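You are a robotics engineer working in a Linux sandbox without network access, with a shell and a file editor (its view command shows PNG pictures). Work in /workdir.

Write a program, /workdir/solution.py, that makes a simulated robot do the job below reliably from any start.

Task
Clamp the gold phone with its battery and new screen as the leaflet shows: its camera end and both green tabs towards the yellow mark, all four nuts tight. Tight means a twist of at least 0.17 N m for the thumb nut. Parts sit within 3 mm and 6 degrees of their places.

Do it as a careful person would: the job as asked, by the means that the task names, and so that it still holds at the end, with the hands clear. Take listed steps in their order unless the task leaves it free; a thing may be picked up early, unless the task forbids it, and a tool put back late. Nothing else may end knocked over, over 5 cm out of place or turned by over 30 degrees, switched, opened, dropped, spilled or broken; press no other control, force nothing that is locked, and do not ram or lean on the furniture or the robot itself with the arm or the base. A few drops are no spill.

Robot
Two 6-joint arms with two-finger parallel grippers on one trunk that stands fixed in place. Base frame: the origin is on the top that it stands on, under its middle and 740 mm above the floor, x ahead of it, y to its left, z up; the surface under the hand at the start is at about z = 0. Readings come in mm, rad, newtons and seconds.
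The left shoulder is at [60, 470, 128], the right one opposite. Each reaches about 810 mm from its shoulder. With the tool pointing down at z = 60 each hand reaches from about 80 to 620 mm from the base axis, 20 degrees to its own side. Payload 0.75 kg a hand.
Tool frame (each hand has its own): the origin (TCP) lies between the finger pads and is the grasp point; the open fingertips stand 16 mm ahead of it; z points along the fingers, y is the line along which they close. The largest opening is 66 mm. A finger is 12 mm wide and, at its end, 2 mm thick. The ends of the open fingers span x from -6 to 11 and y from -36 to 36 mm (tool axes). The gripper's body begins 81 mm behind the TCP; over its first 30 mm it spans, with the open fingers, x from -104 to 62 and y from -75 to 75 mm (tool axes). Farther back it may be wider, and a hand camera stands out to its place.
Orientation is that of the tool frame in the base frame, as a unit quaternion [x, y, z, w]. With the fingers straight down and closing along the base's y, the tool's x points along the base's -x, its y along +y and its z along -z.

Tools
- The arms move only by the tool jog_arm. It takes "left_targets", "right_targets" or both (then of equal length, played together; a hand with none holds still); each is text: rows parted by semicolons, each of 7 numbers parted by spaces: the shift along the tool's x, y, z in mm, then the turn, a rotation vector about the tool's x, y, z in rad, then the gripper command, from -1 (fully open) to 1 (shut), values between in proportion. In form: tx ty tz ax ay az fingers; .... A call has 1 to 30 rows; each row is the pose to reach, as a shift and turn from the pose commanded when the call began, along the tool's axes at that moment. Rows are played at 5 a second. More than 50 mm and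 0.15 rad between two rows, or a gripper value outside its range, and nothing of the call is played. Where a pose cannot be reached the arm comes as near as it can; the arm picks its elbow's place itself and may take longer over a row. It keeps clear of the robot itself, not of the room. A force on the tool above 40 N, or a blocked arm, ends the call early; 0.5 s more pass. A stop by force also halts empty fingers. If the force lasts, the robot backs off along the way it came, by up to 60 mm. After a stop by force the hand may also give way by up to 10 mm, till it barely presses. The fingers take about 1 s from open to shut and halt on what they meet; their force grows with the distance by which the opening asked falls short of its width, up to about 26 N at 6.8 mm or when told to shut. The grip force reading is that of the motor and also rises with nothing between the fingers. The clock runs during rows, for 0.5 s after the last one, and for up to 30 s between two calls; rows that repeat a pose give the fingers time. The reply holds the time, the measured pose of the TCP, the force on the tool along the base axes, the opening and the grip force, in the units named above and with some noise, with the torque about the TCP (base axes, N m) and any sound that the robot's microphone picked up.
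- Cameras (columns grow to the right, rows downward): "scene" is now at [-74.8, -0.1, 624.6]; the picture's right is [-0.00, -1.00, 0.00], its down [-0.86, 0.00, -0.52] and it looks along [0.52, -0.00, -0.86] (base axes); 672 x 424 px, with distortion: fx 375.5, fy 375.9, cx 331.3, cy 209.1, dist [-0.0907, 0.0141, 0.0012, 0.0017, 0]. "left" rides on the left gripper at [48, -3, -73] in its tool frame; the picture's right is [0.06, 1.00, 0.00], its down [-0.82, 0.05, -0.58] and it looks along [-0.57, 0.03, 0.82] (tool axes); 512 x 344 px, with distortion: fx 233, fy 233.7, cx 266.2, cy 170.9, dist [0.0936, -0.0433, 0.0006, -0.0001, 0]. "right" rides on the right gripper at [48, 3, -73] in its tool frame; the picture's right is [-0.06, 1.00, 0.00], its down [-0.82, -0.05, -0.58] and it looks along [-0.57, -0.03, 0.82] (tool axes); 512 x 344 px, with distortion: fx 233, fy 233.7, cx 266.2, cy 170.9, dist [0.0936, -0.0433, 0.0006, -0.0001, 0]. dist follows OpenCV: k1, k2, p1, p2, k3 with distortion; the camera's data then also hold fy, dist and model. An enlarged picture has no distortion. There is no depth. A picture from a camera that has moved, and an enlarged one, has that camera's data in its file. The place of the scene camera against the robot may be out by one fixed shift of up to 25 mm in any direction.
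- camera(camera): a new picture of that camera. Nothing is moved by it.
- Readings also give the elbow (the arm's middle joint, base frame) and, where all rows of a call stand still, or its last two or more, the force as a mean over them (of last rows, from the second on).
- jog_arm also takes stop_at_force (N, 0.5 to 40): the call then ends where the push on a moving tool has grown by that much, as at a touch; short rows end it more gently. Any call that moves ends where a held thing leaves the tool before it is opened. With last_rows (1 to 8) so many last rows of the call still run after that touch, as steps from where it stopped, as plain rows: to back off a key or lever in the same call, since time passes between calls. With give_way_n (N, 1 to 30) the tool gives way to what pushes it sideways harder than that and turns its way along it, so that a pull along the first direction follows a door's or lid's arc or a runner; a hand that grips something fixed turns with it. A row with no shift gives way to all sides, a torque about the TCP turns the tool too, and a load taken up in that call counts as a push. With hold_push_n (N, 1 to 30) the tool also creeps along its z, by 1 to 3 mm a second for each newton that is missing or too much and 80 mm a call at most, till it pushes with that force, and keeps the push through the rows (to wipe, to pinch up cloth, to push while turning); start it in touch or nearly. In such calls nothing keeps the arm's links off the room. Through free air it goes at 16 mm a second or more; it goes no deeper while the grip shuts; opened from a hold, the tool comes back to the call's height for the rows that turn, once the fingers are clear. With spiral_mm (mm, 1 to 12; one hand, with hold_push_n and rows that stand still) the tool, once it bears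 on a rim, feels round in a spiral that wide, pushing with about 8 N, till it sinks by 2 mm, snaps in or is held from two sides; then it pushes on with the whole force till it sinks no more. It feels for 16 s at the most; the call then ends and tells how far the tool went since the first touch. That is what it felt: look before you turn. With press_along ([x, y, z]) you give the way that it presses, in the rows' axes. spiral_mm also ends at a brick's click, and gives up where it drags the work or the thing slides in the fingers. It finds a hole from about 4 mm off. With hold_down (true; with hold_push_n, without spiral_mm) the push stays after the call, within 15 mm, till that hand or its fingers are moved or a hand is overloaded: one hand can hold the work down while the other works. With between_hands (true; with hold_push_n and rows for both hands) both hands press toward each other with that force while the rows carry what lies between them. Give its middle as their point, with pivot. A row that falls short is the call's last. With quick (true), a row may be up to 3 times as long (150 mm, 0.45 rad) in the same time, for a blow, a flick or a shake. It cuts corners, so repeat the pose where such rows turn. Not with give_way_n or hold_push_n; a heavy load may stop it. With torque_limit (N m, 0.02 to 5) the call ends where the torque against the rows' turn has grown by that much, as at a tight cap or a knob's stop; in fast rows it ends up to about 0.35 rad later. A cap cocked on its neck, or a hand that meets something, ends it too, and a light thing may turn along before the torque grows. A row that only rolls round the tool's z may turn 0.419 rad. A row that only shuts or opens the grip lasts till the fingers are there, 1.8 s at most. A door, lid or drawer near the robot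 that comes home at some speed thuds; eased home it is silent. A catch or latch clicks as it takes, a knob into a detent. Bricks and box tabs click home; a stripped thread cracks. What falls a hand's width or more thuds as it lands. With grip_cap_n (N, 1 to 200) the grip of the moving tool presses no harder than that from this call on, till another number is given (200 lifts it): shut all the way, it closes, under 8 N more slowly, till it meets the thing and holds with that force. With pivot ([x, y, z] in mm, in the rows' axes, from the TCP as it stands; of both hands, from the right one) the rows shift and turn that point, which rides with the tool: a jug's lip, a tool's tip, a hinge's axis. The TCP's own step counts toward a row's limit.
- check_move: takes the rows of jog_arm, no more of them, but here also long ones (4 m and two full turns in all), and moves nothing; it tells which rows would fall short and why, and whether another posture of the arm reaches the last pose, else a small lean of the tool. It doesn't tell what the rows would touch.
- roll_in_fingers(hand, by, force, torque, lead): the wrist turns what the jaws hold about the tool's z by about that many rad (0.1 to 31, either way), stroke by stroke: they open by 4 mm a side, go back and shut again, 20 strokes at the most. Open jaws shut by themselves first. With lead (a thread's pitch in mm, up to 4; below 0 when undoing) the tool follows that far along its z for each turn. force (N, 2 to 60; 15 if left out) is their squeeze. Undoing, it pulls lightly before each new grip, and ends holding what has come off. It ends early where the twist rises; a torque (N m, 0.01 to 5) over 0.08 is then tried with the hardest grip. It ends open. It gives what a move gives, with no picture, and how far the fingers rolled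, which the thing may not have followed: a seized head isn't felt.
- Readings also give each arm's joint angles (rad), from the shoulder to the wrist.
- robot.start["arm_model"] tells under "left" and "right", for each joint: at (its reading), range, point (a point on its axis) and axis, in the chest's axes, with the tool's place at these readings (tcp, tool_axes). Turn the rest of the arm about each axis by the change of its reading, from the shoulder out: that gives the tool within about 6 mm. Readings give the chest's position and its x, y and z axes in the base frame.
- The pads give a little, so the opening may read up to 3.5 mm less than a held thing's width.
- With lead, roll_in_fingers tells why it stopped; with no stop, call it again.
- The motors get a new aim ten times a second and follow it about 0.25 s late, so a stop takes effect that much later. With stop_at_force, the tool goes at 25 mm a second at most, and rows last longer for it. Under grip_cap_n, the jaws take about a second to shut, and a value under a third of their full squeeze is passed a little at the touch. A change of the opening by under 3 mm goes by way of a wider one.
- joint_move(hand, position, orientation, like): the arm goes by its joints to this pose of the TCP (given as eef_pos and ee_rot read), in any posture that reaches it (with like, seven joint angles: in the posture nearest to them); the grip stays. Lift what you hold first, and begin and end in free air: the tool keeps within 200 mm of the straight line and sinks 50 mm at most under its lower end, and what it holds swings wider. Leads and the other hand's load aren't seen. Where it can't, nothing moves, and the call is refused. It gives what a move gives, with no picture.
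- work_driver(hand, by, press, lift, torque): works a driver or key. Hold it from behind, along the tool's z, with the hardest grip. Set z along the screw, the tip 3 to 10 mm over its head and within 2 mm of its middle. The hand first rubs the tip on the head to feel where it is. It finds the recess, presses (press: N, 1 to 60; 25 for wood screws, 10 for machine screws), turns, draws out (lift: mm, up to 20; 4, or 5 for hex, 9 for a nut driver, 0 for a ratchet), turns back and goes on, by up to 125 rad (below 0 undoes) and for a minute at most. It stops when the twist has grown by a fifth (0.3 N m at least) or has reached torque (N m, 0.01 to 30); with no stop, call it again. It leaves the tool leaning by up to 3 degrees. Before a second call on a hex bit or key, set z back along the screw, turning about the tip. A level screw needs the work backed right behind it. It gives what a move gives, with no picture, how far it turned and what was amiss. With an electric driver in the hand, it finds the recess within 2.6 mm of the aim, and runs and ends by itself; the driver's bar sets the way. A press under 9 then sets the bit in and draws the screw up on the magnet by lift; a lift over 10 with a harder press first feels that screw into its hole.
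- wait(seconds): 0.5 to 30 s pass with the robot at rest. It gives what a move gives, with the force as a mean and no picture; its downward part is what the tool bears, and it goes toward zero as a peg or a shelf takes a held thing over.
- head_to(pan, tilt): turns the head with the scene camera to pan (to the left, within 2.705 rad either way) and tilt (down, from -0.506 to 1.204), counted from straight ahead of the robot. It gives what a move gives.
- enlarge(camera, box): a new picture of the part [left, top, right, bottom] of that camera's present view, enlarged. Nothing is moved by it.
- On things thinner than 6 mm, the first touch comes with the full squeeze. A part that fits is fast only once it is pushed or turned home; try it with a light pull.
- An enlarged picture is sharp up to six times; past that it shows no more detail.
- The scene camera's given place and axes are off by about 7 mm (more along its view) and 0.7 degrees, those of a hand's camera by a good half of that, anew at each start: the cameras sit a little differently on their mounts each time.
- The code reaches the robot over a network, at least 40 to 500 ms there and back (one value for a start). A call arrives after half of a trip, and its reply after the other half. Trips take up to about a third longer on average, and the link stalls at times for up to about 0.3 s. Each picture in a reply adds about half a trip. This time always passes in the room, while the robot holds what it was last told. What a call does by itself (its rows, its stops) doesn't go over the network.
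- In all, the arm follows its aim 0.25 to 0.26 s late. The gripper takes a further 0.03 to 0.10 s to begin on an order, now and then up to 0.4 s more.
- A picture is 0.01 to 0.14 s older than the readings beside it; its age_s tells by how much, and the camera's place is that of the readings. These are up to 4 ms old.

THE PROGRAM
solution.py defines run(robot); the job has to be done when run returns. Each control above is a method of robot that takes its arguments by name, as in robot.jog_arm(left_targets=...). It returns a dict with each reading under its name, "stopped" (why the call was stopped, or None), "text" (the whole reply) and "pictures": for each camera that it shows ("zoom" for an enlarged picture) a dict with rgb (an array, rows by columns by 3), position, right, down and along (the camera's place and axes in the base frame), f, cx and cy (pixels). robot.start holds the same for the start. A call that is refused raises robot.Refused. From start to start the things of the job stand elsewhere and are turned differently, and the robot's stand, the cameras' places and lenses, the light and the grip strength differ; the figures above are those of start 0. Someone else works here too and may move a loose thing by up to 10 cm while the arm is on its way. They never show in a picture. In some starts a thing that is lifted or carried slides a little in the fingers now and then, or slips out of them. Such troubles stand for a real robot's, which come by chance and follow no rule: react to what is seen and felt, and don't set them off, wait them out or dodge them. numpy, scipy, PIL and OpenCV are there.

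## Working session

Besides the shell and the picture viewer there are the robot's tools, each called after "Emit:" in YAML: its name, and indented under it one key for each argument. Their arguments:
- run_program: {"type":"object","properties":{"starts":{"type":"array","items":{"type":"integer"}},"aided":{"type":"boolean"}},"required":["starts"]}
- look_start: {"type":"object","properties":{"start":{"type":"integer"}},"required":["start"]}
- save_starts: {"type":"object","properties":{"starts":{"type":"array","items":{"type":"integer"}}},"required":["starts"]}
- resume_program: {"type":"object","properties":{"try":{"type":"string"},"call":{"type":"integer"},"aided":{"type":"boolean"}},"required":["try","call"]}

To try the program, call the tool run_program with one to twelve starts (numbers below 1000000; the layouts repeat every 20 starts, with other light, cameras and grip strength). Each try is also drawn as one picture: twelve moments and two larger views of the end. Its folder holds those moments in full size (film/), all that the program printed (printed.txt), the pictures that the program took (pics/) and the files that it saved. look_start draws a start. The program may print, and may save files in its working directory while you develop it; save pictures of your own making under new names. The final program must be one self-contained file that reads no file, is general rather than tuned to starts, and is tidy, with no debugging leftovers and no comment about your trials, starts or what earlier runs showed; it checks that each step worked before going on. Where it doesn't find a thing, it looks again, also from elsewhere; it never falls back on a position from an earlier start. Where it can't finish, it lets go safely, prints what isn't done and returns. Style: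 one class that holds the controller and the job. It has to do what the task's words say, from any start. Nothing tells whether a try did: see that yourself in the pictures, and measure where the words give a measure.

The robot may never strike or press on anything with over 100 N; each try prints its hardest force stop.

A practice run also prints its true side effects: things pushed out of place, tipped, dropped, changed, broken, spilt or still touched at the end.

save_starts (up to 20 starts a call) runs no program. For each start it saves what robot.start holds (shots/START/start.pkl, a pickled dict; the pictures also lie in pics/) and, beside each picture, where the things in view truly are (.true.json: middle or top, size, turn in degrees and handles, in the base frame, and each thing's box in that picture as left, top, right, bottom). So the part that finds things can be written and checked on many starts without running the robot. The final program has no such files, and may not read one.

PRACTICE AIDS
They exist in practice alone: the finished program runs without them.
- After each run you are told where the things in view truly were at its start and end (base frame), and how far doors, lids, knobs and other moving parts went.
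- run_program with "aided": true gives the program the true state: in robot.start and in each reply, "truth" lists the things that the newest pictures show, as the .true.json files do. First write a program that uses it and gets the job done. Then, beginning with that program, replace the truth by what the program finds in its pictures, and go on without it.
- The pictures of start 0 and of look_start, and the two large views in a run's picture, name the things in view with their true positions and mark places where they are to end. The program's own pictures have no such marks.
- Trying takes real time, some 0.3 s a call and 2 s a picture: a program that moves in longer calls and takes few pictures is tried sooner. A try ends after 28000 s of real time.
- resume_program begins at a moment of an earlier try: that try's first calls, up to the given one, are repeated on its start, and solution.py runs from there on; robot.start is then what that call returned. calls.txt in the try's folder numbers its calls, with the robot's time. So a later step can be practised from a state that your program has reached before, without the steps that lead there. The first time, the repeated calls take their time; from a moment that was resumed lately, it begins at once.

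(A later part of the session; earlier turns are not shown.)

```bash
cd /workdir && cat src/c_parts.py src/d_pictures.py
```

```text
# ---------------------------------------------------------------- the parts
# A part's frame has its origin under its middle, with z up as it sits in the clamp.

HALF_TURN, FLIP = rot_z(np.pi), rot_y(np.pi)
EITHER_WAY = [np.eye(3), HALF_TURN, FLIP, FLIP @ HALF_TURN]
PAD = np.array([3.0, 0.0, TIP])
ANY_LEAN = (0, 15, 30, 45, 60, 75, 90, 135)
BAY = -12.0


def grips(width, middle, extent, tips, leans=ANY_LEAN[:7], turn=np.eye(3), cost=0.0, pad=PAD):
    """Ways to take a part across its y axis (after the turn). The pads meet a face with this middle and
    extent; tips: how far above the face's lower edge the fingertips end, the best first."""
    result = []
    for lean, side, (rank, tip) in product(sorted({*leans, *(-lean for lean in leans)}), (0, np.pi), enumerate(tips)):
        tool = rot_y(lean * DEG) @ pointing_down(side)
        place = middle + tool[:, 2] * (abs(tool[:, 2]) @ extent - tip)
        result.append(Record(pose=pose(turn=turn) @ pose(place, tool) @ pose(-np.array(pad)), width=width,
                             cost=cost + 0.5 * rank))
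    return result


def make_kind(lumps, edges, tubes=(), spots=(), spins=(np.eye(3),), stances=(np.eye(3),), twin=HALF_TURN,
              patch=None, riser=0.0, **more):
    """spins: the turns that leave it the same; twin: one that nearly does; stances: the ways it can stand;
    colour: that of a patch of this half size, as colour_features gives it; force: how hard to grip it;
    riser: the height of the block that it is likely to lie on."""
    shape = make_shape(lumps, edges, tubes, spots, stances=stances, riser=riser, **more)
    shape.twin, *shape.spins = (pose(shape.middle, turn) @ pose(-shape.middle) for turn in (twin, *spins))
    shape.radius = np.linalg.norm(shape.points - shape.middle, axis=1).max()
    shape.patch, shape.round = np.array(patch or np.ptp(shape.points, axis=0)[:2] / 2), len(spins) > 4
    return shape


def corner_stop():
    def outline(leg):
        return np.array([(0.1, 0.1), (24.9, 0.1), (24.9, leg), (leg, leg), (leg, 24.9), (0.1, 24.9)]) - 12.5

    holes = ((6.8, -6.8), (-6.8, 6.8))
    edges = rim(outline(9.15), 28, 1, 1.5) + rim(outline(11), 0, -1, 1.5) + uprights(outline(11), 0, 24.2, 1.5)
    edges += line((12.5, -1.5, 24.2), (-1.5, -1.5, 24.2), (0, 1, 0), (0, 0.85, 0.5), 1.5)
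    edges += line((-1.5, 12.5, 24.2), (-1.5, -1.5, 24.2), (1, 0, 0), (0.85, 0, 0.5), 1.5)
    edges += [row for hole in holes for row in rim(circle(2.7, hole, 10), 0, -1, polarity=-1, flat=True)]
    leg = np.vstack([block((-12.5, 12.5), (-12.5, -1.5), (0, 24.2)), block((-12.5, 12.5), (-12.5, -3.5), [28])])
    return make_kind([leg, leg[:, [1, 0, 2]]], edges, spots=[((*hole, 0), (-7, -7, 0), -1, DARK) for hole in holes],
                     stances=[np.eye(3), rot_x(90 * DEG), rot_y(-90 * DEG), FLIP], colour=(0, 0, 0.35), force=20,
                     twin=rot(unit(np.array([1, 1, 0])) * np.pi),
                     grips=grips(25, (-7, 0, 14), (5.5, 0, 14), (7, 11, 14), ANY_LEAN)
                     + grips(25, (-7, 0, 14), (5.5, 0, 14), (7, 11, 14), ANY_LEAN, rot_z(90 * DEG)))


def slab(half, height, corner, tips, details=(), lumps=(), **more):
    outline = rectangle(half[0] - 0.1, half[1] - 0.25, corner)
    edges = rim(outline, height - 0.5, 1, 3) + rim(outline, 0.5, -1, 3) + list(details)
    extent, more["grips"] = (0, 0, height / 2), more.get("grips", [])
    for share, cost in ((0, 0), (-0.3, 2.5), (0.3, 2.5), (-0.65, 5), (0.65, 5)):
        more["grips"] += grips(2 * half[0], (share * half[1], 0, height / 2), extent, tips, ANY_LEAN[:3],
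                               rot_z(90 * DEG), cost, (0.5, 0, TIP))
    return make_kind(lumps or [prism(outline, 0, height)], edges, **more)


def pattern(outline, z, polarity=0):
    return rim(outline, z, 1, 3, polarity, True)


def phone():
    marks = pattern(rectangle(23.5, 37.45, 0, (0, BAY)), 8) + pattern(rectangle(25.9, 15.4, 0, (0, 43.4)), 8, -1)
    lumps = [block((-28.9, 28.9), ys, (0, top)) for ys, top in (((-61.7, 61.7), 3), ((-61.7, BAY - 37.5), 8),
                                                                ((BAY + 37.5, 61.7), 8))]
    lumps += [block((23.5 * side, 28.9 * side), (-61.7, 61.7), (0, 8)) for side in (1, -1)]
    return slab((29, 62), 8, 3, (1.5, 4), marks, lumps, colour=(0.17, -0.35, -0.2), force=20, riser=RISER,
                spots=[((x, y, 8), (x, -55, 8), 1, GREEN) for x in (-23.5, 23.5) for y in (31, 44)])


def cross_bar():
    holes = [row for y in (52, -52) for z, up in ((10, 1), (0, -1))
             for row in rim(circle(3.6, (0, y), 12), z, up, flat=True)]
    along = [grip for x in (-40, -18, 0, 18, 40)
             for grip in grips(20, (x, 0, 5), (0, 0, 5), (2, 4), ANY_LEAN[:4], rot_z(90 * DEG), (x / 28) ** 2)]
    return slab((10, 63), 10, 0, (), holes, spins=EITHER_WAY, stances=[np.eye(3), rot_y(90 * DEG)], grips=along,
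                colour=(-0.46, 0.52, -0.65), force=20)


def pressure_plate():
    knob = rim(circle(9), 27.5, 1) + pattern(circle(9), 8, -1)
    lumps = [prism(rectangle(28.9, 61.75, 5.5), 0, 8), post(9, 8, 27.5)]
    by_knob = [grip for turn in turns(12)[:6] for grip in grips(18, (0, 0, 18), (0, 0, 10), (3,), (0, 15), turn)]
    return slab((29, 62), 8, 5.5, (), knob, lumps, tubes=[(0, 0, 9, 8, 27.5)], spins=[np.eye(3), HALF_TURN],
                grips=by_knob, colour=(0, 0, -1.2), patch=(10, 10), force=200)


def ring():
    edges = rim(circle(8.9, count=36), 9.4, 1) + rim(circle(8.9, count=36), 0.6, -1)
    edges += rim(circle(3.4, count=16), 10, 1, flat=True) + rim(circle(3.4, count=16), 0, -1, flat=True)
    return make_kind([post(9, 0, 10)], edges, [(0, 0, 9, 0, 10)], spins=turns(24) + [turn @ FLIP for turn in turns(24)],
                     stances=[np.eye(3), rot_x(90 * DEG)], colour=(0.47, -0.75, -0.3), force=8,
                     grips=grips(18, (0, 0, 5), (0, 0, 5), (1.5, 3.5)))


def thumb_nut():
    edges = rim(circle(12, count=36), 13.7, 1) + rim(circle(12, count=36), 4.7, -1) + rim(circle(6.7), 0.7, -1)
    edges += rim(circle(3.2, count=16), 13.7, 1, flat=True) + rim(circle(4.1, count=16), 0.7, -1, flat=True)
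    return make_kind([post(12, 4.7, 14), post(6.7, 0, 4.7)], edges, [(0, 0, 12, 4.7, 13.7)], spins=turns(24),
                     stances=[np.eye(3), rot_x(90 * DEG), FLIP], colour=(0.22, -0.85, -0.5), force=20, twin=FLIP,
                     grips=grips(24, (0, 0, 9), (0, 0, 5), (0, 3), ANY_LEAN, pad=(0.5, 0, TIP)))


KINDS = {
    "corner stop": corner_stop(),
    "silicone mat": slab((29, 62), 5, 5.8, (-1, 1.2), spins=EITHER_WAY, colour=(0.92, -0.2, -0.47), force=10,
                         riser=RISER),
    "gold phone": phone(),
    "battery": slab((22, 36), 5, 2, (0, 1.2), colour=(-0.28, 0.55, -0.55), force=12, riser=RISER,
                    spots=[((0, 31.5, 5), (0, -33, 5), 1, GREEN)]),
    "new screen": slab((29, 62), 3, 5.8, (-2.5, -0.7, 0.7), pattern(rectangle(24.6, 47, 0, (0, -1.1)), 3, -1),
                       colour=(0, 0, -1.15), patch=(25, 47), force=12, riser=RISER,
                       spots=[((-17.5, 53.5, 3), (17.5, -54, 3), 1, GREEN)]),
    "foam pad": slab((29, 62), 8, 5.8, (1.5, 3.5), spins=EITHER_WAY, colour=(-0.6, -0.42, -0.29), force=6,
                     riser=RISER),
    "pressure plate": pressure_plate(),
    "cross bar": cross_bar(),
    "buffer ring": ring(),
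    "thumb nut": thumb_nut(),
}


def make_steps():
    """The leaflet's steps: a part, its seat on the clamp, how far above that it must fit in, how low the
    fingertips can follow it and how far above its seat it comes to rest on a thread."""
    steps = [("corner stop", pose((27.8 * u, 60.7 * v, PLATE_TOP), turn), PIN_TOP)
             for (u, v), turn in zip(QUARTERS, turns(4))]
    steps += [("silicone mat", pose((0, 0, 20)), 48), ("gold phone", pose((0, 0, 25)), 48),
              ("battery", pose((0, BAY, 28)), 33), ("new screen", pose((0, 0, 33)), 48),
              ("foam pad", pose((0, 0, 36)), 48), ("pressure plate", pose((0, 0, 44)), 48)]
    steps += [("cross bar", pose((0, y, COLLAR_TOP), rot_z(90 * DEG)), STUD_TOP) for y in (-30, 30)]
    steps += [("buffer ring", pose((*stud, COLLAR_TOP + 10)), STUD_TOP) for stud in STUDS]
    steps += [("thumb nut", pose((*STUDS[k], COLLAR_TOP + 20)), STUD_TOP) for k in (0, 2, 1, 3)]
    floors = {"silicone mat": 26, "gold phone": 26, "battery": 33.6, "new screen": 33.6, "foam pad": 36.6}
    return [Record(kind=kind, seat=seat, entry=top - seat[2, 3], floor=floors.get(kind, 0),
                   lead_in=6 * (kind == "thumb nut")) for kind, seat, top in steps]


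STEPS = make_steps()
STARTED, IN_PLACE, TIGHT = range(3)
TIPS = [np.eye(3)] + [rot(axis * 15 * DEG) for axis in np.vstack([np.eye(3)[:2], -np.eye(3)[:2]])]


def standing(shape, place, turn):
    """The pose of a part, turned this way, that touches the ground with its middle over the place."""
    T = pose(turn=turn) @ pose(-shape.middle)
    return pose(place - UP * apply(T, shape.points)[:, 2].min()) @ T

# ---------------------------------------------------------------- pictures

def make_view(picture, camera, blockers=()):
    """A picture with the pose of its camera and the bodies that may hide things in it."""
    smooth = cv2.GaussianBlur(picture["rgb"].astype(np.float32), (0, 0), 0.7)
    return Record(rgb=smooth, image=np.sqrt(smooth + 8), camera=camera, blockers=list(blockers), slopes={},
                  size=np.array(smooth.shape[1::-1]), centre=np.array([picture["cx"], picture["cy"]]),
                  focal=np.array([picture["f"], picture.get("fy", picture["f"])]),
                  distortion=np.array(picture.get("dist", np.zeros(5)), float))


def stated_pose(picture):
    axes = np.array([picture["right"], picture["down"], picture["along"]], float).T
    return pose(picture["position"], rot(rotvec(axes)))


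def project(view, points):
    """Pixels of points in the work frame; what lies behind the camera goes far outside."""
    local = apply(inverse(view.camera), points)
    depth = np.maximum(local[..., 2], 1.0)
    x, y = local[..., 0] / depth, local[..., 1] / depth
    k1, k2, p1, p2 = view.distortion[:4]
    r2 = np.minimum(x * x + y * y, 2.2)
    gain = 1 + k1 * r2 + k2 * r2 * r2
    pixels = np.stack([x * gain + 2 * p1 * x * y + p2 * (r2 + 2 * x * x),
                       y * gain + p1 * (r2 + 2 * y * y) + 2 * p2 * x * y], -1) * view.focal + view.centre
    return np.where(local[..., 2:] > 10, pixels, -1e4)


def ray_hit(view, pixel, height):
    """Where the ray of a pixel meets a level plane (lens distortion left out)."""
    ray = view.camera[:3, :3] @ np.r_[(pixel - view.centre) / view.focal, 1]
    return view.camera[:3, 3] + ray * (height - view.camera[2, 3]) / ray[2]


def magnification(view, point):
    """Pixels to a millimetre at this point."""
    return view.focal[0] / max(apply(inverse(view.camera), point)[2], 20)


def inside(view, pixels, border=3):
    return ((pixels > border) & (pixels < view.size - 1 - border)).all(-1)


def sample(image, pixels):
    pixels = pixels.astype(np.float32)
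    return cv2.remap(image, pixels[..., 0], pixels[..., 1], cv2.INTER_LINEAR, borderMode=cv2.BORDER_REPLICATE)


def hidden(points, eye, bodies, grow):
    """Which points have one of the bodies, grown by so much, between them and the eye."""
    result = np.zeros(len(points), bool)
    middle = points.sum(0) / max(len(points), 1)
    way, spread = unit(eye - middle), np.linalg.norm(points - middle, axis=1).max(initial=0)
    for other in bodies:
        offset = (other.low + other.high) / 2 - middle
        apart = np.linalg.norm(offset - way * max(offset @ way, 0)) - np.linalg.norm(other.high - other.low) / 2
        for solid in other.solids if apart < spread + 1 else ():
            enter, leave = passage(points, eye - points, solid, grow)
            result |= np.maximum(enter, 0) < np.minimum(leave, 1)
    return result


def in_sight(view, shape, T, points):
    """Which of these points of a shape the view shows."""
    eye, placed = view.camera[:3, 3], apply(T, points)
    own = Record(solids=shape.solids, low=shape.points.min(0), high=shape.points.max(0))
    return (inside(view, project(view, placed)) & ~hidden(points, apply(inverse(T), eye), [own], -0.5)
            & ~hidden(placed, eye, view.blockers, 0.7))


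def visible_edges(view, shape, T):
    """The shape's edge samples that the view shows, with its round walls' outlines added."""
    eye = apply(inverse(T), view.camera[:3, 3])
    edges = shape.edges
    toward = unit(eye - edges[:, :3])
    facing = np.maximum((toward * edges[:, 6:9]).sum(1), (toward * edges[:, 9:12]).sum(1))
    edges = [edges[facing > 0.1]]
    for x, y, radius, z0, z1 in shape.tubes:
        dx, dy = eye[:2] - (x, y)
        for side in (1, -1) if np.hypot(dx, dy) > 1.5 * radius else ():
            normal = rot_z(np.arctan2(dy, dx) + side * np.arccos(radius / np.hypot(dx, dy)))[:, 0]
            foot = radius * normal + (x, y, 0)
            edges.append(line(foot + UP * (z0 + 1), foot + UP * (z1 - 1), normal, normal, 2))
    edges = np.vstack(edges)
    return edges[in_sight(view, shape, T, edges[:, :3])]


def outline_normals(view, edges, T):
    pixels = project(view, apply(T, edges[:, :3]))
    along = unit(project(view, apply(T, edges[:, :3] + 0.3 * edges[:, 3:6])) - pixels)
    outward = project(view, apply(T, edges[:, :3] + 0.3 * edges[:, 9:12])) - pixels
    normals = np.c_[along[:, 1], -along[:, 0]]
    return pixels, normals * np.where((outward * normals).sum(1) < 0, -1, 1)[:, None]


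def edge_strength(change, polarity):
    return np.where(polarity * change.sum(-1) > 0, 0, np.linalg.norm(change, axis=-1))


def match_edges(view, edges, T, reach):
    """For each sample the nearest clear edge within reach pixels: its place, normal and weight."""
    pixels, normals = outline_normals(view, edges, T)
    steps = np.arange(-reach - 1.5, reach + 1.6, 0.5)
    across = pixels[:, None] + steps[None, :, None] * normals[:, None]
    along = (normals[:, ::-1] * (1, -1))[:, None]
    profile = np.mean([sample(view.image, across + k * along) for k in (-1.5, -0.5, 0.5, 1.5)], axis=0)
    strength, steps = edge_strength(profile[:, 2:] - profile[:, :-2], edges[:, 12:]), steps[1:-1]
    middle = strength[:, 1:-1]
    peaks = (middle >= strength[:, 2:]) & (middle > strength[:, :-2])
    merit = peaks * np.minimum(middle, 1.2) * np.exp(-0.75 * (steps[1:-1] / reach) ** 2)
    best, rows = merit.argmax(1) + 1, np.arange(len(edges))
    a, b, c = (strength[rows, best + k] for k in (-1, 0, 1))
    offset = steps[best] + np.clip(0.25 * (a - c) / np.minimum(a - 2 * b + c, -1e-6), -0.5, 0.5)
    weight = np.clip((b - 0.12) / 0.25, 0, 1) * (merit.max(1) > 0)
    return pixels + offset[:, None] * normals, normals, weight


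def spot_evidence(view, shape, T):
    """From 1 if the shape's marks show where this pose has them to -1 if they don't; 0 if unseen."""
    votes = []
    for mark, plain, up, colour in shape.spots:
        points = np.array([mark, plain], float)
        facing = up * unit(apply(inverse(T), view.camera[:3, 3]) - mark)[2] > 0.2
        if facing and in_sight(view, shape, T, points).all():
            patch = apply(T, points[:, None] + block((-1.2, 0, 1.2), (-1.2, 0, 1.2), [0]))
            marked, unmarked = (sample(view.image, project(view, patch)) @ colour).max(1)
            votes.append(np.clip(marked - unmarked - 1, -1, 1))
    return np.mean(votes or 0)


def fit_shape(views, shape, T, reaches, slack, prior=None, axes=np.eye(3)):
    """Refine a pose on the pictures' edges, sought within these reaches (pixels) in turn. slack:
    how far it may lie from the prior, along and about the axes. The score is the share of edges found."""
    prior = T if prior is None else prior
    stiffness = np.diag(1 / np.square(slack))
    for reach in reaches:
        seen = [(view, visible_edges(view, shape, T)) for view in views]
        seen = [(view, edges) for view, edges in seen if len(edges) >= 12]
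        if not seen:
            return Record(pose=T, score=0.0, merit=0.0, count=0.0, information=stiffness)
        matches = [match_edges(view, edges, T, reach) for view, edges in seen]
        targets, normals, weight = (np.concatenate(column) for column in zip(*matches))
        for _ in range(3):
            trials = [T] + [displaced(T, nudge * 1e-3, axes) for nudge in np.eye(6)]
            pixels = np.hstack([project(view, np.array([apply(trial, edges[:, :3]) for trial in trials]))
                                for view, edges in seen])
            miss = ((targets - pixels[0]) * normals).sum(1)
            jacobian = ((pixels[1:] - pixels[0]) * normals).sum(2).T / 1e-3
            trusted = 0.3 * jacobian.T * weight / (1 + (miss / (0.35 * reach)) ** 2) ** 2
            step = np.linalg.solve(trusted @ jacobian + stiffness,
                                   trusted @ miss + stiffness @ deviation(T, prior, axes))
            T = displaced(T, step, axes)
    found = weight * np.exp(-((miss - jacobian @ step) / (0.5 * reaches[-1])) ** 2)
    return Record(pose=T, score=found.mean(), count=found.sum(), information=trusted @ jacobian,
                  merit=found.mean() + 0.2 * spot_evidence(views[0], shape, T))


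def search_shape(view, shape, poses, radius, blur, keep):
    """Slide each trial pose over the picture by up to radius pixels; return the best few."""
    if blur not in view.slopes:
        soft = cv2.GaussianBlur(view.image, (0, 0), blur) * (blur / 8)
        view.slopes[blur] = [cv2.Sobel(soft, -1, *order) for order in ((1, 0), (0, 1))]
    grid = np.linspace(-radius, radius, 2 * int(radius / blur / 1.2) + 3)
    shifts = np.array([shift for shift in product(grid, grid) if np.hypot(*shift) <= radius * 1.1])
    results = []
    for T in poses:
        edges = visible_edges(view, shape, T)
        if len(edges) < 12:
            continue
        edges = edges[np.linspace(0, len(edges) - 1, min(len(edges), 110)).astype(int)]
        pixels, normals = outline_normals(view, edges, T)
        slid = pixels + shifts[:, None]
        change = sum(sample(slope, slid) * normals[:, [k]] for k, slope in enumerate(view.slopes[blur]))
        merit = (np.tanh(edge_strength(change, edges[:, 12]) / 0.9) * inside(view, slid)).mean(1)
        anchor = apply(T, edges[:, :3].mean(0))
        pixel = project(view, anchor)
        move = ray_hit(view, pixel + shifts[merit.argmax()], anchor[2]) - ray_hit(view, pixel, anchor[2])
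        results.append((merit.max(), pose(move) @ T))
    return [T for _, T in sorted(results, key=lambda result: -result[0])[:keep]]


def polish(view, shape, best, reaches, slack, axes):
    """Fit again from beside, before and behind, since a fit can lock on to a neighbouring edge."""
    size = 7 / magnification(view, apply(best.pose, shape.middle))
    depth = unit(apply(best.pose, shape.middle) - view.camera[:3, 3]) * min(2 * max(slack[:3]), 3 * size)
    nudges = [np.zeros(3), depth, -depth] + [turn[:, 0] * size for turn in turns(4)]
    while best.score < 0.85:
        again = max((fit_shape([view], shape, pose(nudge) @ best.pose, reaches, slack, best.pose, axes)
                     for nudge in nudges), key=lambda fit: fit.merit)
        if again.merit < best.merit + 0.02:
            break
        best = again
    return best


def locate(view, shape, poses, radius, blur, slack, keep=4, axes=np.eye(3)):
    """The best fit that a search from these trial poses leads to."""
    reaches = [reach for reach in (12, 8, 5, 3) if reach <= 3 * blur] + [2, 2]
    best = Record(pose=poses[0], score=0.0, merit=0.0, count=0.0)
    for T in search_shape(view, shape, poses, radius, blur, keep):
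        best = max(best, fit_shape([view], shape, T, reaches, slack, axes=axes), key=lambda fit: fit.merit)
    while True:
        again = fit_shape([view], shape, best.pose, reaches[:1] + reaches, slack, axes=axes)
        if again.merit < best.merit + 0.02:
            return best
        best = again


def refit(view, shape, T, doubt, slack, axes=np.eye(3), either_way=False):
    """Fit a part that may lie so many mm from this pose and, if either_way, may lie the other way round."""
    scale = magnification(view, apply(T, shape.middle))
    reaches = (max(3 * scale // 2, 4), 4, 3, 2, 2)
    axis = axes[:, np.argmax(slack[3:])] * max(slack[3:])
    trials = [displaced(T, np.r_[0, 0, 0, axis * k]) for k in np.linspace(-1.5, 1.5, 7)]
    fit = fit_shape([view], shape, T, reaches, slack, axes=axes)
    found = locate(view, shape, trials, doubt * scale, max(2, scale), slack, axes=axes)
    fit = polish(view, shape, found if found.score > fit.score + 0.04 else fit, reaches[1:], slack, axes)
    if either_way:
        twin = fit_shape([view], shape, fit.pose @ shape.twin, reaches, slack, axes=axes)
        return twin if twin.merit > fit.merit + 0.12 else fit
    return fit


def peaks(response, places, spacing, count):
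    """The places of a map's highest values, with the values, at least spacing apart."""
    response, result = response.copy(), []
    for _ in range(count):
        best = np.unravel_index(response.argmax(), response.shape)
        result.append((places[best], response[best]))
        response[np.linalg.norm(places - places[best], axis=-1) < spacing] = -np.inf
    return result


def colour_features(rgb, grey):
    """Red against green, blue against green and brightness, as logarithms against this grey."""
    red, green, blue = np.moveaxis(np.log((rgb + 10) / (grey + 10)), -1, 0)
    return np.stack([red - green, blue - green, (red + green + blue) / 3], -1)


def likeness(features, colour):
    """From 0 to 1: how much more the pixels look like this colour than like the board, table or clamp."""
    own, *others = (np.square((features - c) / (0.14, 0.16, 0.22)).sum(-1)
                    for c in (colour, (0, 0, 0), TABLE_BLUE, (0, 0.07, -0.56)))
    return (np.exp(-own / 10) * (1 + np.tanh((np.min(others, axis=0) - own) / 2)) / 2).astype(np.float32)


def silhouettes(view, bodies):
    mask = np.zeros(view.rgb.shape[:2], np.uint8)
    for other in bodies:
        pixels = project(view, other.points)
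        pixels = pixels[pixels[:, 0] > -1e4]
        if len(pixels):
            cv2.fillConvexPoly(mask, cv2.convexHull(pixels.round().astype(np.int32)), 1)
    return mask


def colour_share(view, grey, shape, T):
    """How much of a part's patch of colour shows within its outline in the picture."""
    mask = silhouettes(view, [body(shape, T)]) > 0
    share = likeness(colour_features(view.rgb[mask], grey), shape.colour).sum() / max(mask.sum(), 1)
    return share * np.prod(np.ptp(shape.points, axis=0)[:2] / 2 / shape.patch) ** 0.6


def best_patch(seen, half, cell):
    """The cell and heading at which a rectangle of this half size takes in most of a map, and its border least."""
    span = np.arange(-(max(half) + 24) // cell, (max(half) + 24) // cell + 1) * cell
    options = []
    for heading in np.arange(0, np.pi, 10 * DEG) if max(half) > 30 else [0]:
        offset = abs(level_grid(span, span, 0) @ rot_z(heading))[..., :2]
        outside, weight = (offset - half).max(-1), 1 - 0.1 * np.square(offset / half).sum(-1)
        response = cv2.filter2D(seen, -1, np.float32(weight * (outside < 2) - 0.5 * ((outside > 4) & (outside < 13))))
        options.append((response.max(), np.unravel_index(response.argmax(), seen.shape), heading))
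    return max(options)[1:]


def level_grid(xs, ys, z):
    return np.stack(np.meshgrid(xs, ys, [z]), -1)[:, :, 0].astype(float)
```

```bash
cd /workdir && cat src/e_control.py
```

```text
# ---------------------------------------------------------------- the job

CELL, HOVER = 3.0, 45.0
STROKE, NUT_WIDTH, NUT_OPENING, TIGHT_READING = 5.5, 24.0, 40.0, 0.36
SEATED_SLACK = (1.5, 1.5, 2, 0.04, 0.04, 0.04)
HEAD_AIMS = ((0, 0.95), (0.35, 0.9), (-0.35, 0.9))
SEEK = [np.zeros(3)] * 2 + [turn @ (radius, 0, 0) for radius in (1.1, 2.2) for turn in turns(5)]


class Setback(Exception):
    """Something did not go as planned; the step is begun again from a new look."""


def pace(length):
    """The share of a way, this many full steps long, done at each row; it eases in and out."""
    rows = np.arange(int(np.ceil(length + 1.5)) if length > 0.05 else 1)
    speeds = np.minimum(1, np.minimum(rows + 0.6, rows[::-1] + 0.4) / 1.6)
    return np.cumsum(speeds) / speeds.sum()


def trimmed(T, shift):
    """The tool pose with its fingertips shifted; sideways by the wrist alone, which has the least play."""
    x, y, z = shift @ T[:3, :3]
    wrist = pose((0, 0, z - HAND_LENGTH), rot(np.array([-y, x, 0]) / (HAND_LENGTH + TIP)))
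    return T @ wrist @ pose((0, 0, HAND_LENGTH))


def shortfall(T, floor):
    """How far a tool pose must be raised to keep the fingertips above this height."""
    return max(floor - apply(T, [(-2, 0, TIP), (8, 0, TIP)])[:, 2].min(), 0.0)


def steps_between(T, other, step):
    change = deviation(T, other)
    return max(np.linalg.norm(change[:3]) / step, np.linalg.norm(change[3:]) / 0.125)


class ClampJob:
    def __init__(self, robot):
        self.robot, self.reading = robot, robot.start
        self.origin = np.eye(4)
        self.offsets = {hand: np.zeros(6) for hand in HANDS}
        self.mount = dict(CAMERA_MOUNT)
        self.command = {hand: self.joints(hand) for hand in HANDS}
        self.trim = np.zeros(3)
        self.opening = {hand: MAX_GAP for hand in HANDS}
        self.parked = set()
        self.clamp = np.eye(4)
        self.scene = self.table = self.hold = None
        self.sightings, self.furniture, self.board, self.parts = [], [], [], []

    # ------------------------------------------------------------ moving an arm

    def call(self, name, **arguments):
        reply = getattr(self.robot, name)(**arguments)
        if "left_eef_pos" in reply:
            self.reading = reply
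        return reply

    def joints(self, hand):
        """The joint readings, refined by the finer reading of the tool's pose."""
        q = np.array(self.reading[f"{hand}_joint angles"], float)[[0, 1, 3, 4, 5, 6]]
        read = pose(self.reading[f"{hand}_eef_pos"], Rotation.from_quat(self.reading[f"{hand}_ee_rot"]).as_matrix())
        T, weight = forward(hand, q), np.repeat([10, 1500], 3)
        slopes = np.array([deviation(T, forward(hand, q + nudge * 1e-5)) * weight for nudge in np.eye(6)]) / 1e-5
        return q + np.linalg.solve(slopes @ slopes.T + 1e6 * np.eye(6), slopes @ (deviation(T, read) * weight))

    def tool(self, hand, q=None):
        """Where the tool truly is, now or at these joint readings."""
        return self.origin @ forward(hand, (self.joints(hand) if q is None else q) + self.offsets[hand])

    def angles(self, hand, T):
        """The joint readings that put the tool at this pose; None if the arm can't take it."""
        q = solve_joints(hand, inverse(self.origin) @ T)
        if q is not None and (JOINT_LOW < q).all() and (q < JOINT_HIGH).all():
            return q - self.offsets[hand]
        return None

    def near(self, hand, T, reach=604.0):
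        return self.origin @ within_reach(hand, inverse(self.origin) @ T, reach)

    def send(self, hand, commands, **options):
        """Play joint commands as rows; if the robot stops early, tell why."""
        rows, before = [], self.command[hand]
        for q in commands:
            count = int(steps_between(forward(hand, before), forward(hand, q), 41) / 1.17) + 1
            rows += list(np.linspace(before, q, count + 1)[1:])
            before = q
        self.parked.discard(hand)
        for first in range(0, len(rows), 30):
            start, batch = inverse(forward(hand, self.command[hand])), rows[first:first + 30]
            grip = 1 - 2 * self.opening[hand] / MAX_GAP
            text = ";".join(" ".join(f"{value:.6f}" for value in (*untwist(start @ forward(hand, q)), grip))
                            for q in batch)
            self.command[hand] = batch[-1]
            stopped = self.call("jog_arm", **{f"{hand}_targets": text}, **options)["stopped"]
            if stopped:
                self.stay(hand)
                return stopped
        return None

    def stay(self, hand):
        """Command the arm to where it is, which after a stop is the only way to know its command."""
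        q = self.joints(hand)
        self.joint_move(hand, q - sag_and_play(q)[0])

    def lead(self, hand, path, rest=True):
        """Lead the joints along a path of readings, commanding each ahead by its sag and play."""
        if any(q is None for q in path):
            raise Setback("a pose is out of reach")
        before, way, commands = self.joints(hand), np.zeros(6), []
        for q in path:
            moves = abs(q - before) > np.where(way == 0, (2.5e-3, 1e-3, 1e-3, 3e-4, 3e-4, 3e-3), 3e-4)
            way, before = np.where(moves, np.sign(q - before), way), np.where(moves, q, before)
            sag, play = sag_and_play(before)
            commands.append(before - sag + way * play)
        pause = 1 if before[2] > 0.75 else 6  # a nearly straight arm is slow to arrive
        stopped = self.send(hand, commands + (commands[-1:] * pause + [before - sag]) * rest)
        if stopped:
            raise Setback(stopped)

    def straight(self, hand, start, target, step=36):
        change = deviation(start, target)
        return [self.angles(hand, self.near(hand, displaced(start, change * share)))
                for share in pace(steps_between(start, target, step))]

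    def glide(self, hand, *targets, step=36, rest=True):
        """Move the tool in straight lines through the targets, by at most step mm a row."""
        poses = [self.tool(hand)] + [trimmed(target, self.trim) for target in targets]
        path = [q for start, end in zip(poses, poses[1:]) for q in self.straight(hand, start, end, step)]
        self.lead(hand, path, rest)

    def sway_down(self, hand, target, radius):
        """Sink to the target while the fingertips circle, which keeps a held part from jamming."""
        heights = np.r_[np.arange(self.miss(hand, target)[2], 0, -1.2), np.zeros(5)]
        sways = [radius * rot_z(row)[:, 0] for row in range(len(heights) - 1)] + [np.zeros(3)]
        self.lead(hand, [self.angles(hand, self.near(hand, trimmed(raised(target, height), self.trim + sway)))
                         for height, sway in zip(heights, sways)])

    def miss(self, hand, target):
        """How far the fingertips lie from where the target has them."""
        return apply(self.tool(hand), PAD) - apply(target, PAD)

    def settle(self, hand, target, sideways, upright, tries=6):
        """Come down onto the target again and again, aiming better, until within these distances of it."""
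        for attempt in range(tries):
            self.glide(hand, *[raised(target, 4)] * (attempt > 0), target, step=4)
            miss, patience = self.miss(hand, target), 1 + attempt / tries
            if np.hypot(*miss[:2]) < sideways * patience and abs(miss[2]) < upright * patience:
                return True
            self.trim = np.clip(self.trim - miss * (0.8 if attempt < 2 else 0.5), -6, 6)
        return False

    def set_fingers(self, hand, opening, **options):
        self.opening[hand] = min(opening, MAX_GAP)
        self.send(hand, [self.command[hand]] * 2, **options)

    def roll(self, hand, angle, **options):
        """Set the fingers, then turn the last joint alone, clockwise; if the robot stops early, tell why."""
        grip = 1 - 2 * self.opening[hand] / MAX_GAP
        rows = [f"0 0 0 0 0 {angle * share:.5f} {grip:.5f}" for share in (0, *pace(abs(angle) / 0.41))]
        self.command[hand] = self.command[hand] + SIDE[hand] * angle * np.eye(6)[5]
        return self.call("jog_arm", **{f"{hand}_targets": ";".join(rows)}, **options)["stopped"]

    def joint_move(self, hand, q):
        T = forward(hand, q)
        self.call("joint_move", hand=hand, position=T[:3, 3].tolist(), like=np.insert(q, 2, 0).tolist(),
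                  orientation=Rotation.from_matrix(T[:3, :3]).as_quat().tolist())
        self.command[hand] = q

    def hand_bodies(self, hand, T, opening=None):
        gap = self.reading[f"{hand}_finger_gap"] if opening is None else opening
        return [body(fingers(round(gap)), T), body(PALM, T)]

    def obstacles(self, but=None):
        held = self.hold and self.hold.part
        return self.furniture + self.board + [body(CLAMP, self.clamp)] * bool(self.board and but is not self) + [
            body(part.shape, part.pose) for part in self.parts if part is not but and part is not held]

    def route(self, hand, target, margin):
        """A path to the target that rises, swings over what is in the way and comes down again."""
        start, obstacles = self.tool(hand), self.obstacles()

        def free(q):
            T = self.tool(hand, q)
            moving = self.hand_bodies(hand, T)
            moving += [body(self.hold.part.shape, T @ self.hold.pose)] if self.hold else []
            return all(min(piece.low[2], clearance(piece, obstacles, margin)) >= margin for piece in moving)

        for rise, pull in product((0, 20, 45, 75, 110, 160), (0, 0.3, 0.6)):
            top = max(start[2, 3], target[2, 3]) + rise
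            over = [self.near(hand, raised(T, top - T[2, 3]), 603) for T in (start, target)]
            ends = [self.angles(hand, T) for T in over]
            if any(q is None for q in ends):
                continue
            bend = pull * np.array([0, -1, 1, 0, 0, 0])
            curve = [ends[0] + (ends[1] - ends[0]) * t + bend * 4 * t * (1 - t) for t in np.linspace(0, 1, 25)]
            poses = [forward(hand, q) for q in curve]
            done = np.cumsum([0] + [steps_between(a, b, 36) + 1e-6 for a, b in zip(poses, poses[1:])])
            swing_over = [np.array([np.interp(share * done[-1], done, joint) for joint in np.transpose(curve)])
                          for share in pace(done[-1])]
            path = self.straight(hand, start, over[0]) + swing_over + self.straight(hand, over[1], target)
            if all(q is not None for q in path) and all(free(q) for q in curve):
                return path
        return None

    def travel(self, hand, target, margin=14):
        other = HANDS[hand == "left"]
        if other not in self.parked:
            self.park(other)
        path, self.trim = self.route(hand, target, margin), np.zeros(3)
        if path is None:
            raise Setback("there is no free way")
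        self.lead(hand, path)

    def park(self, hand):
        """Move a hand aside, out of the scene camera's and the other hand's way."""
        q = solve_joints(hand, pose(SHOULDER[hand] + (270, 0, 130), pointing_down()))
        path = self.route(hand, self.tool(hand, q), 25) if self.board else None
        if path is not None:
            self.lead(hand, path)
        self.joint_move(hand, q)
        self.parked.add(hand)

    def park_both(self):
        for hand in sorted(set(HANDS) - self.parked, key=lambda hand: self.tool(hand)[2, 3]):
            self.park(hand)

    # ------------------------------------------------------------ looking

    def look(self, camera, points=None, but=None):
        """A new picture, enlarged round the points if some are given."""
        blockers = self.obstacles(but)
        if camera == "scene":
            place = self.scene.camera
        else:
            place = self.tool(camera) @ self.mount[camera]
            blockers += self.hand_bodies(camera, self.tool(camera))[:1]
            if self.hold and self.hold.part is not but:
                blockers.append(body(self.hold.part.shape, self.tool(camera) @ self.hold.pose))
        if points is not None:
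            lens = self.scene if camera == "scene" else make_view(self.robot.start["pictures"][camera], place)
            pixels = project(lens, points).clip(0, lens.size - 1)
            low, high = pixels.min(0), pixels.max(0)
            half = lens.size / 2 * max(*((high - low) / lens.size), magnification(lens, points.mean(0)) / 4.5, 1 / 6)
            if half[0] < 0.4 * lens.size[0]:
                middle = np.clip((low + high) / 2, half + 1, lens.size - half - 2)
                box = np.r_[middle - half, middle + half].round().astype(int).tolist()
                return make_view(self.call("enlarge", camera=camera, box=box)["pictures"]["zoom"], place, blockers)
        return make_view(self.call("camera", camera=camera)["pictures"][camera], place, blockers)

    def find_clamp(self, pan, tilt):
        """Turn the head and find the clamp, a dark plate on a light board; that gives the scene camera's pose.
        The first time it also sets the work frame."""
        self.call("head_to", pan=pan, tilt=tilt)
        picture = self.call("camera", camera="scene")["pictures"]["scene"]
        self.scene = view = make_view(picture, self.origin @ stated_pose(picture))
        if self.board:
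            places, headings = [self.clamp[:3, 3]], [self.clamp[:3, :3]]
        else:
            grid, headings = level_grid(range(160, 650, 5), range(-400, 400, 5), PLATE_TOP), turns(120)
            brightness = sample(view.image.max(2), project(view, grid))
            darkness = cv2.blur(brightness, (64, 64)) - cv2.GaussianBlur(brightness, (0, 0), 10)
            places = [place * (1, 1, 0) for place, _ in peaks(darkness, grid, 90, 4)]
        for place in places:
            close = self.look("scene", place + block((-130, 130), (-130, 130), (0, 60)), self)
            trials = [pose(place, turn) for turn in headings]
            fit = locate(close, CLAMP, trials, 90 if self.board else 50, 4, (30, 30, 25, 0.02, 0.02, 0.1), 8)
            if fit.merit > 0.6:
                if not self.board:
                    self.origin = inverse(flattened(fit.pose)) @ self.origin
                view.camera = self.clamp @ inverse(fit.pose) @ view.camera
                return True
        return False

    def find_furniture(self):
        """Locate the board under the clamp and the leaflet that leans behind it."""
        view, ahead = self.scene, self.origin[:3, :3]
        board = locate(view, BOARD, [pose(turn=rot_z(a * DEG)) for a in range(-9, 10, 3)], 24, 1.5,
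                       (30, 30, 1, 0.002, 0.002, 0.05))
        trials = [pose(ahead @ (160, 0, 4), ahead @ rot_z((a - 90) * DEG) @ rot_x(60 * DEG)) for a in (-6, 0, 6)]
        leaflet = locate(view, LEAFLET, trials, 30, 1.5, (30, 30, 2, 0.05, 0.05, 0.1))
        self.board = [body(BOARD, flattened(board.pose))]
        self.furniture = [body(LEAFLET, leaflet.pose)] + [body(shape, self.origin) for shape in TRUNK]
        return board.score > 0.4

    def viewpoints(self, hand, count, distance=130):
        """Tool poses, as unlike as can be, from which the hand's camera sees the clamp."""
        obstacles, options = self.obstacles(), []
        for turn, lean, tip in product(turns(12), (-35, -10, 15, 35), (-25, 0, 25)):
            T = pose((0, 0, 30), turn @ pointing_down(0, lean * DEG) @ rot_x(tip * DEG)) @ pose((25, 0, -distance))
            q = self.angles(hand, T)
            if (q is not None and q[2] > 0.5 and q[4] > 0.5 and abs(q[5]) < 2.4
                    and all(clearance(piece, obstacles, 45) >= 45 for piece in self.hand_bodies(hand, T))):
                options.append((T, q * (2, 2, 1.5, 1, 1, 0.6)))
        chosen = [min(options, key=lambda option: option[0][2, 2] + abs(option[1][5]))]
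        while len(chosen) < count:
            chosen.append(max(options, key=lambda option: min(np.linalg.norm(option[1] - q) for _, q in chosen)))
        return [T for T, _ in chosen[:1] + sorted(chosen[1:], key=lambda option: option[1][5])]

    def note_sighting(self, hand, view, fit, on_clamp):
        spread = np.linalg.inv(fit.information + 1e-3 * np.eye(6))
        spread += np.diag([0.25 if on_clamp else 0.1] * 3 + [1.5e-3] * 3) ** 2
        self.sightings.append(Record(hand=hand, q=self.joints(hand), on_clamp=on_clamp, axes=fit.pose[:3, :3].T,
                                     seen=inverse(fit.pose) @ view.camera,
                                     weight=np.linalg.cholesky(np.linalg.inv(spread)).T))
        self.solve_errors()

    def calibrate(self, hand):
        """Look at the clamp from several sides to find the arm's and its camera's errors. In the mean of
        these pictures only the fingers are sharp, which tells where they are against the camera."""
        seen, pictures = 0, []
        for T in self.viewpoints(hand, 7):
            self.travel(hand, T, 40)
            view = self.look(hand)
            view.blockers = self.hand_bodies(hand, self.tool(hand), MAX_GAP - 8)[:1]
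            trials = [pose((0, 0, z), rot_z(a * DEG)) for z in (-20, 0, 20) for a in (-8, -4, 0, 4, 8)]
            fit = locate(view, CLAMP, trials, 40 if seen else 75, 4, (30, 30, 30, 0.1, 0.1, 0.1))
            pictures.append(view.image)
            if fit.score > 0.5:
                self.note_sighting(hand, view, fit, True)
                seen += 1
        view.image, view.camera, view.blockers, view.slopes = np.mean(pictures, axis=0), self.mount[hand], [], {}
        trials = [pose((0, 0, z), rot_z(a * DEG)) for z in range(-6, 7, 3) for a in (-2, 0, 2)]
        fit = locate(view, fingers(MAX_GAP), trials, 16, 1.5, (6, 6, 6, 0.005, 0.005, 0.03), 8)
        self.note_sighting(hand, view, fit, False)
        return seen >= 4 and fit.score > 0.5

    def solve_errors(self):
        """Fit the base's place, the joints' offsets and the cameras' mounts to all sightings."""
        expected = np.r_[40, 40, 1.2, 0.04, ([0.02, 0.015, 0.015, 0.04, 0.04, 0.04] + [6] * 3 + [0.008] * 3) * 2]
        start = pose(self.origin[:3, 3] * (1, 1, 0), self.origin[:3, :3])

        def residuals(x):
            self.origin = start @ pose(x[:3], rot_z(x[3]))
            for hand, errors in zip(HANDS, x[4:].reshape(2, 12)):
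                self.offsets[hand], self.mount[hand] = errors[:6], displaced(CAMERA_MOUNT[hand], errors[6:])
            rows = [x / expected]
            for s in self.sightings:
                camera = self.tool(s.hand, s.q) @ self.mount[s.hand] if s.on_clamp else self.mount[s.hand]
                rows.append(s.weight @ deviation(np.eye(4), s.seen @ inverse(camera), s.axes))
            return np.concatenate(rows)

        residuals(least_squares(residuals, np.zeros(len(expected)), x_scale=expected, loss="soft_l1", f_scale=2).x)
        self.furniture[1:] = [body(shape, self.origin) for shape in TRUNK]
```

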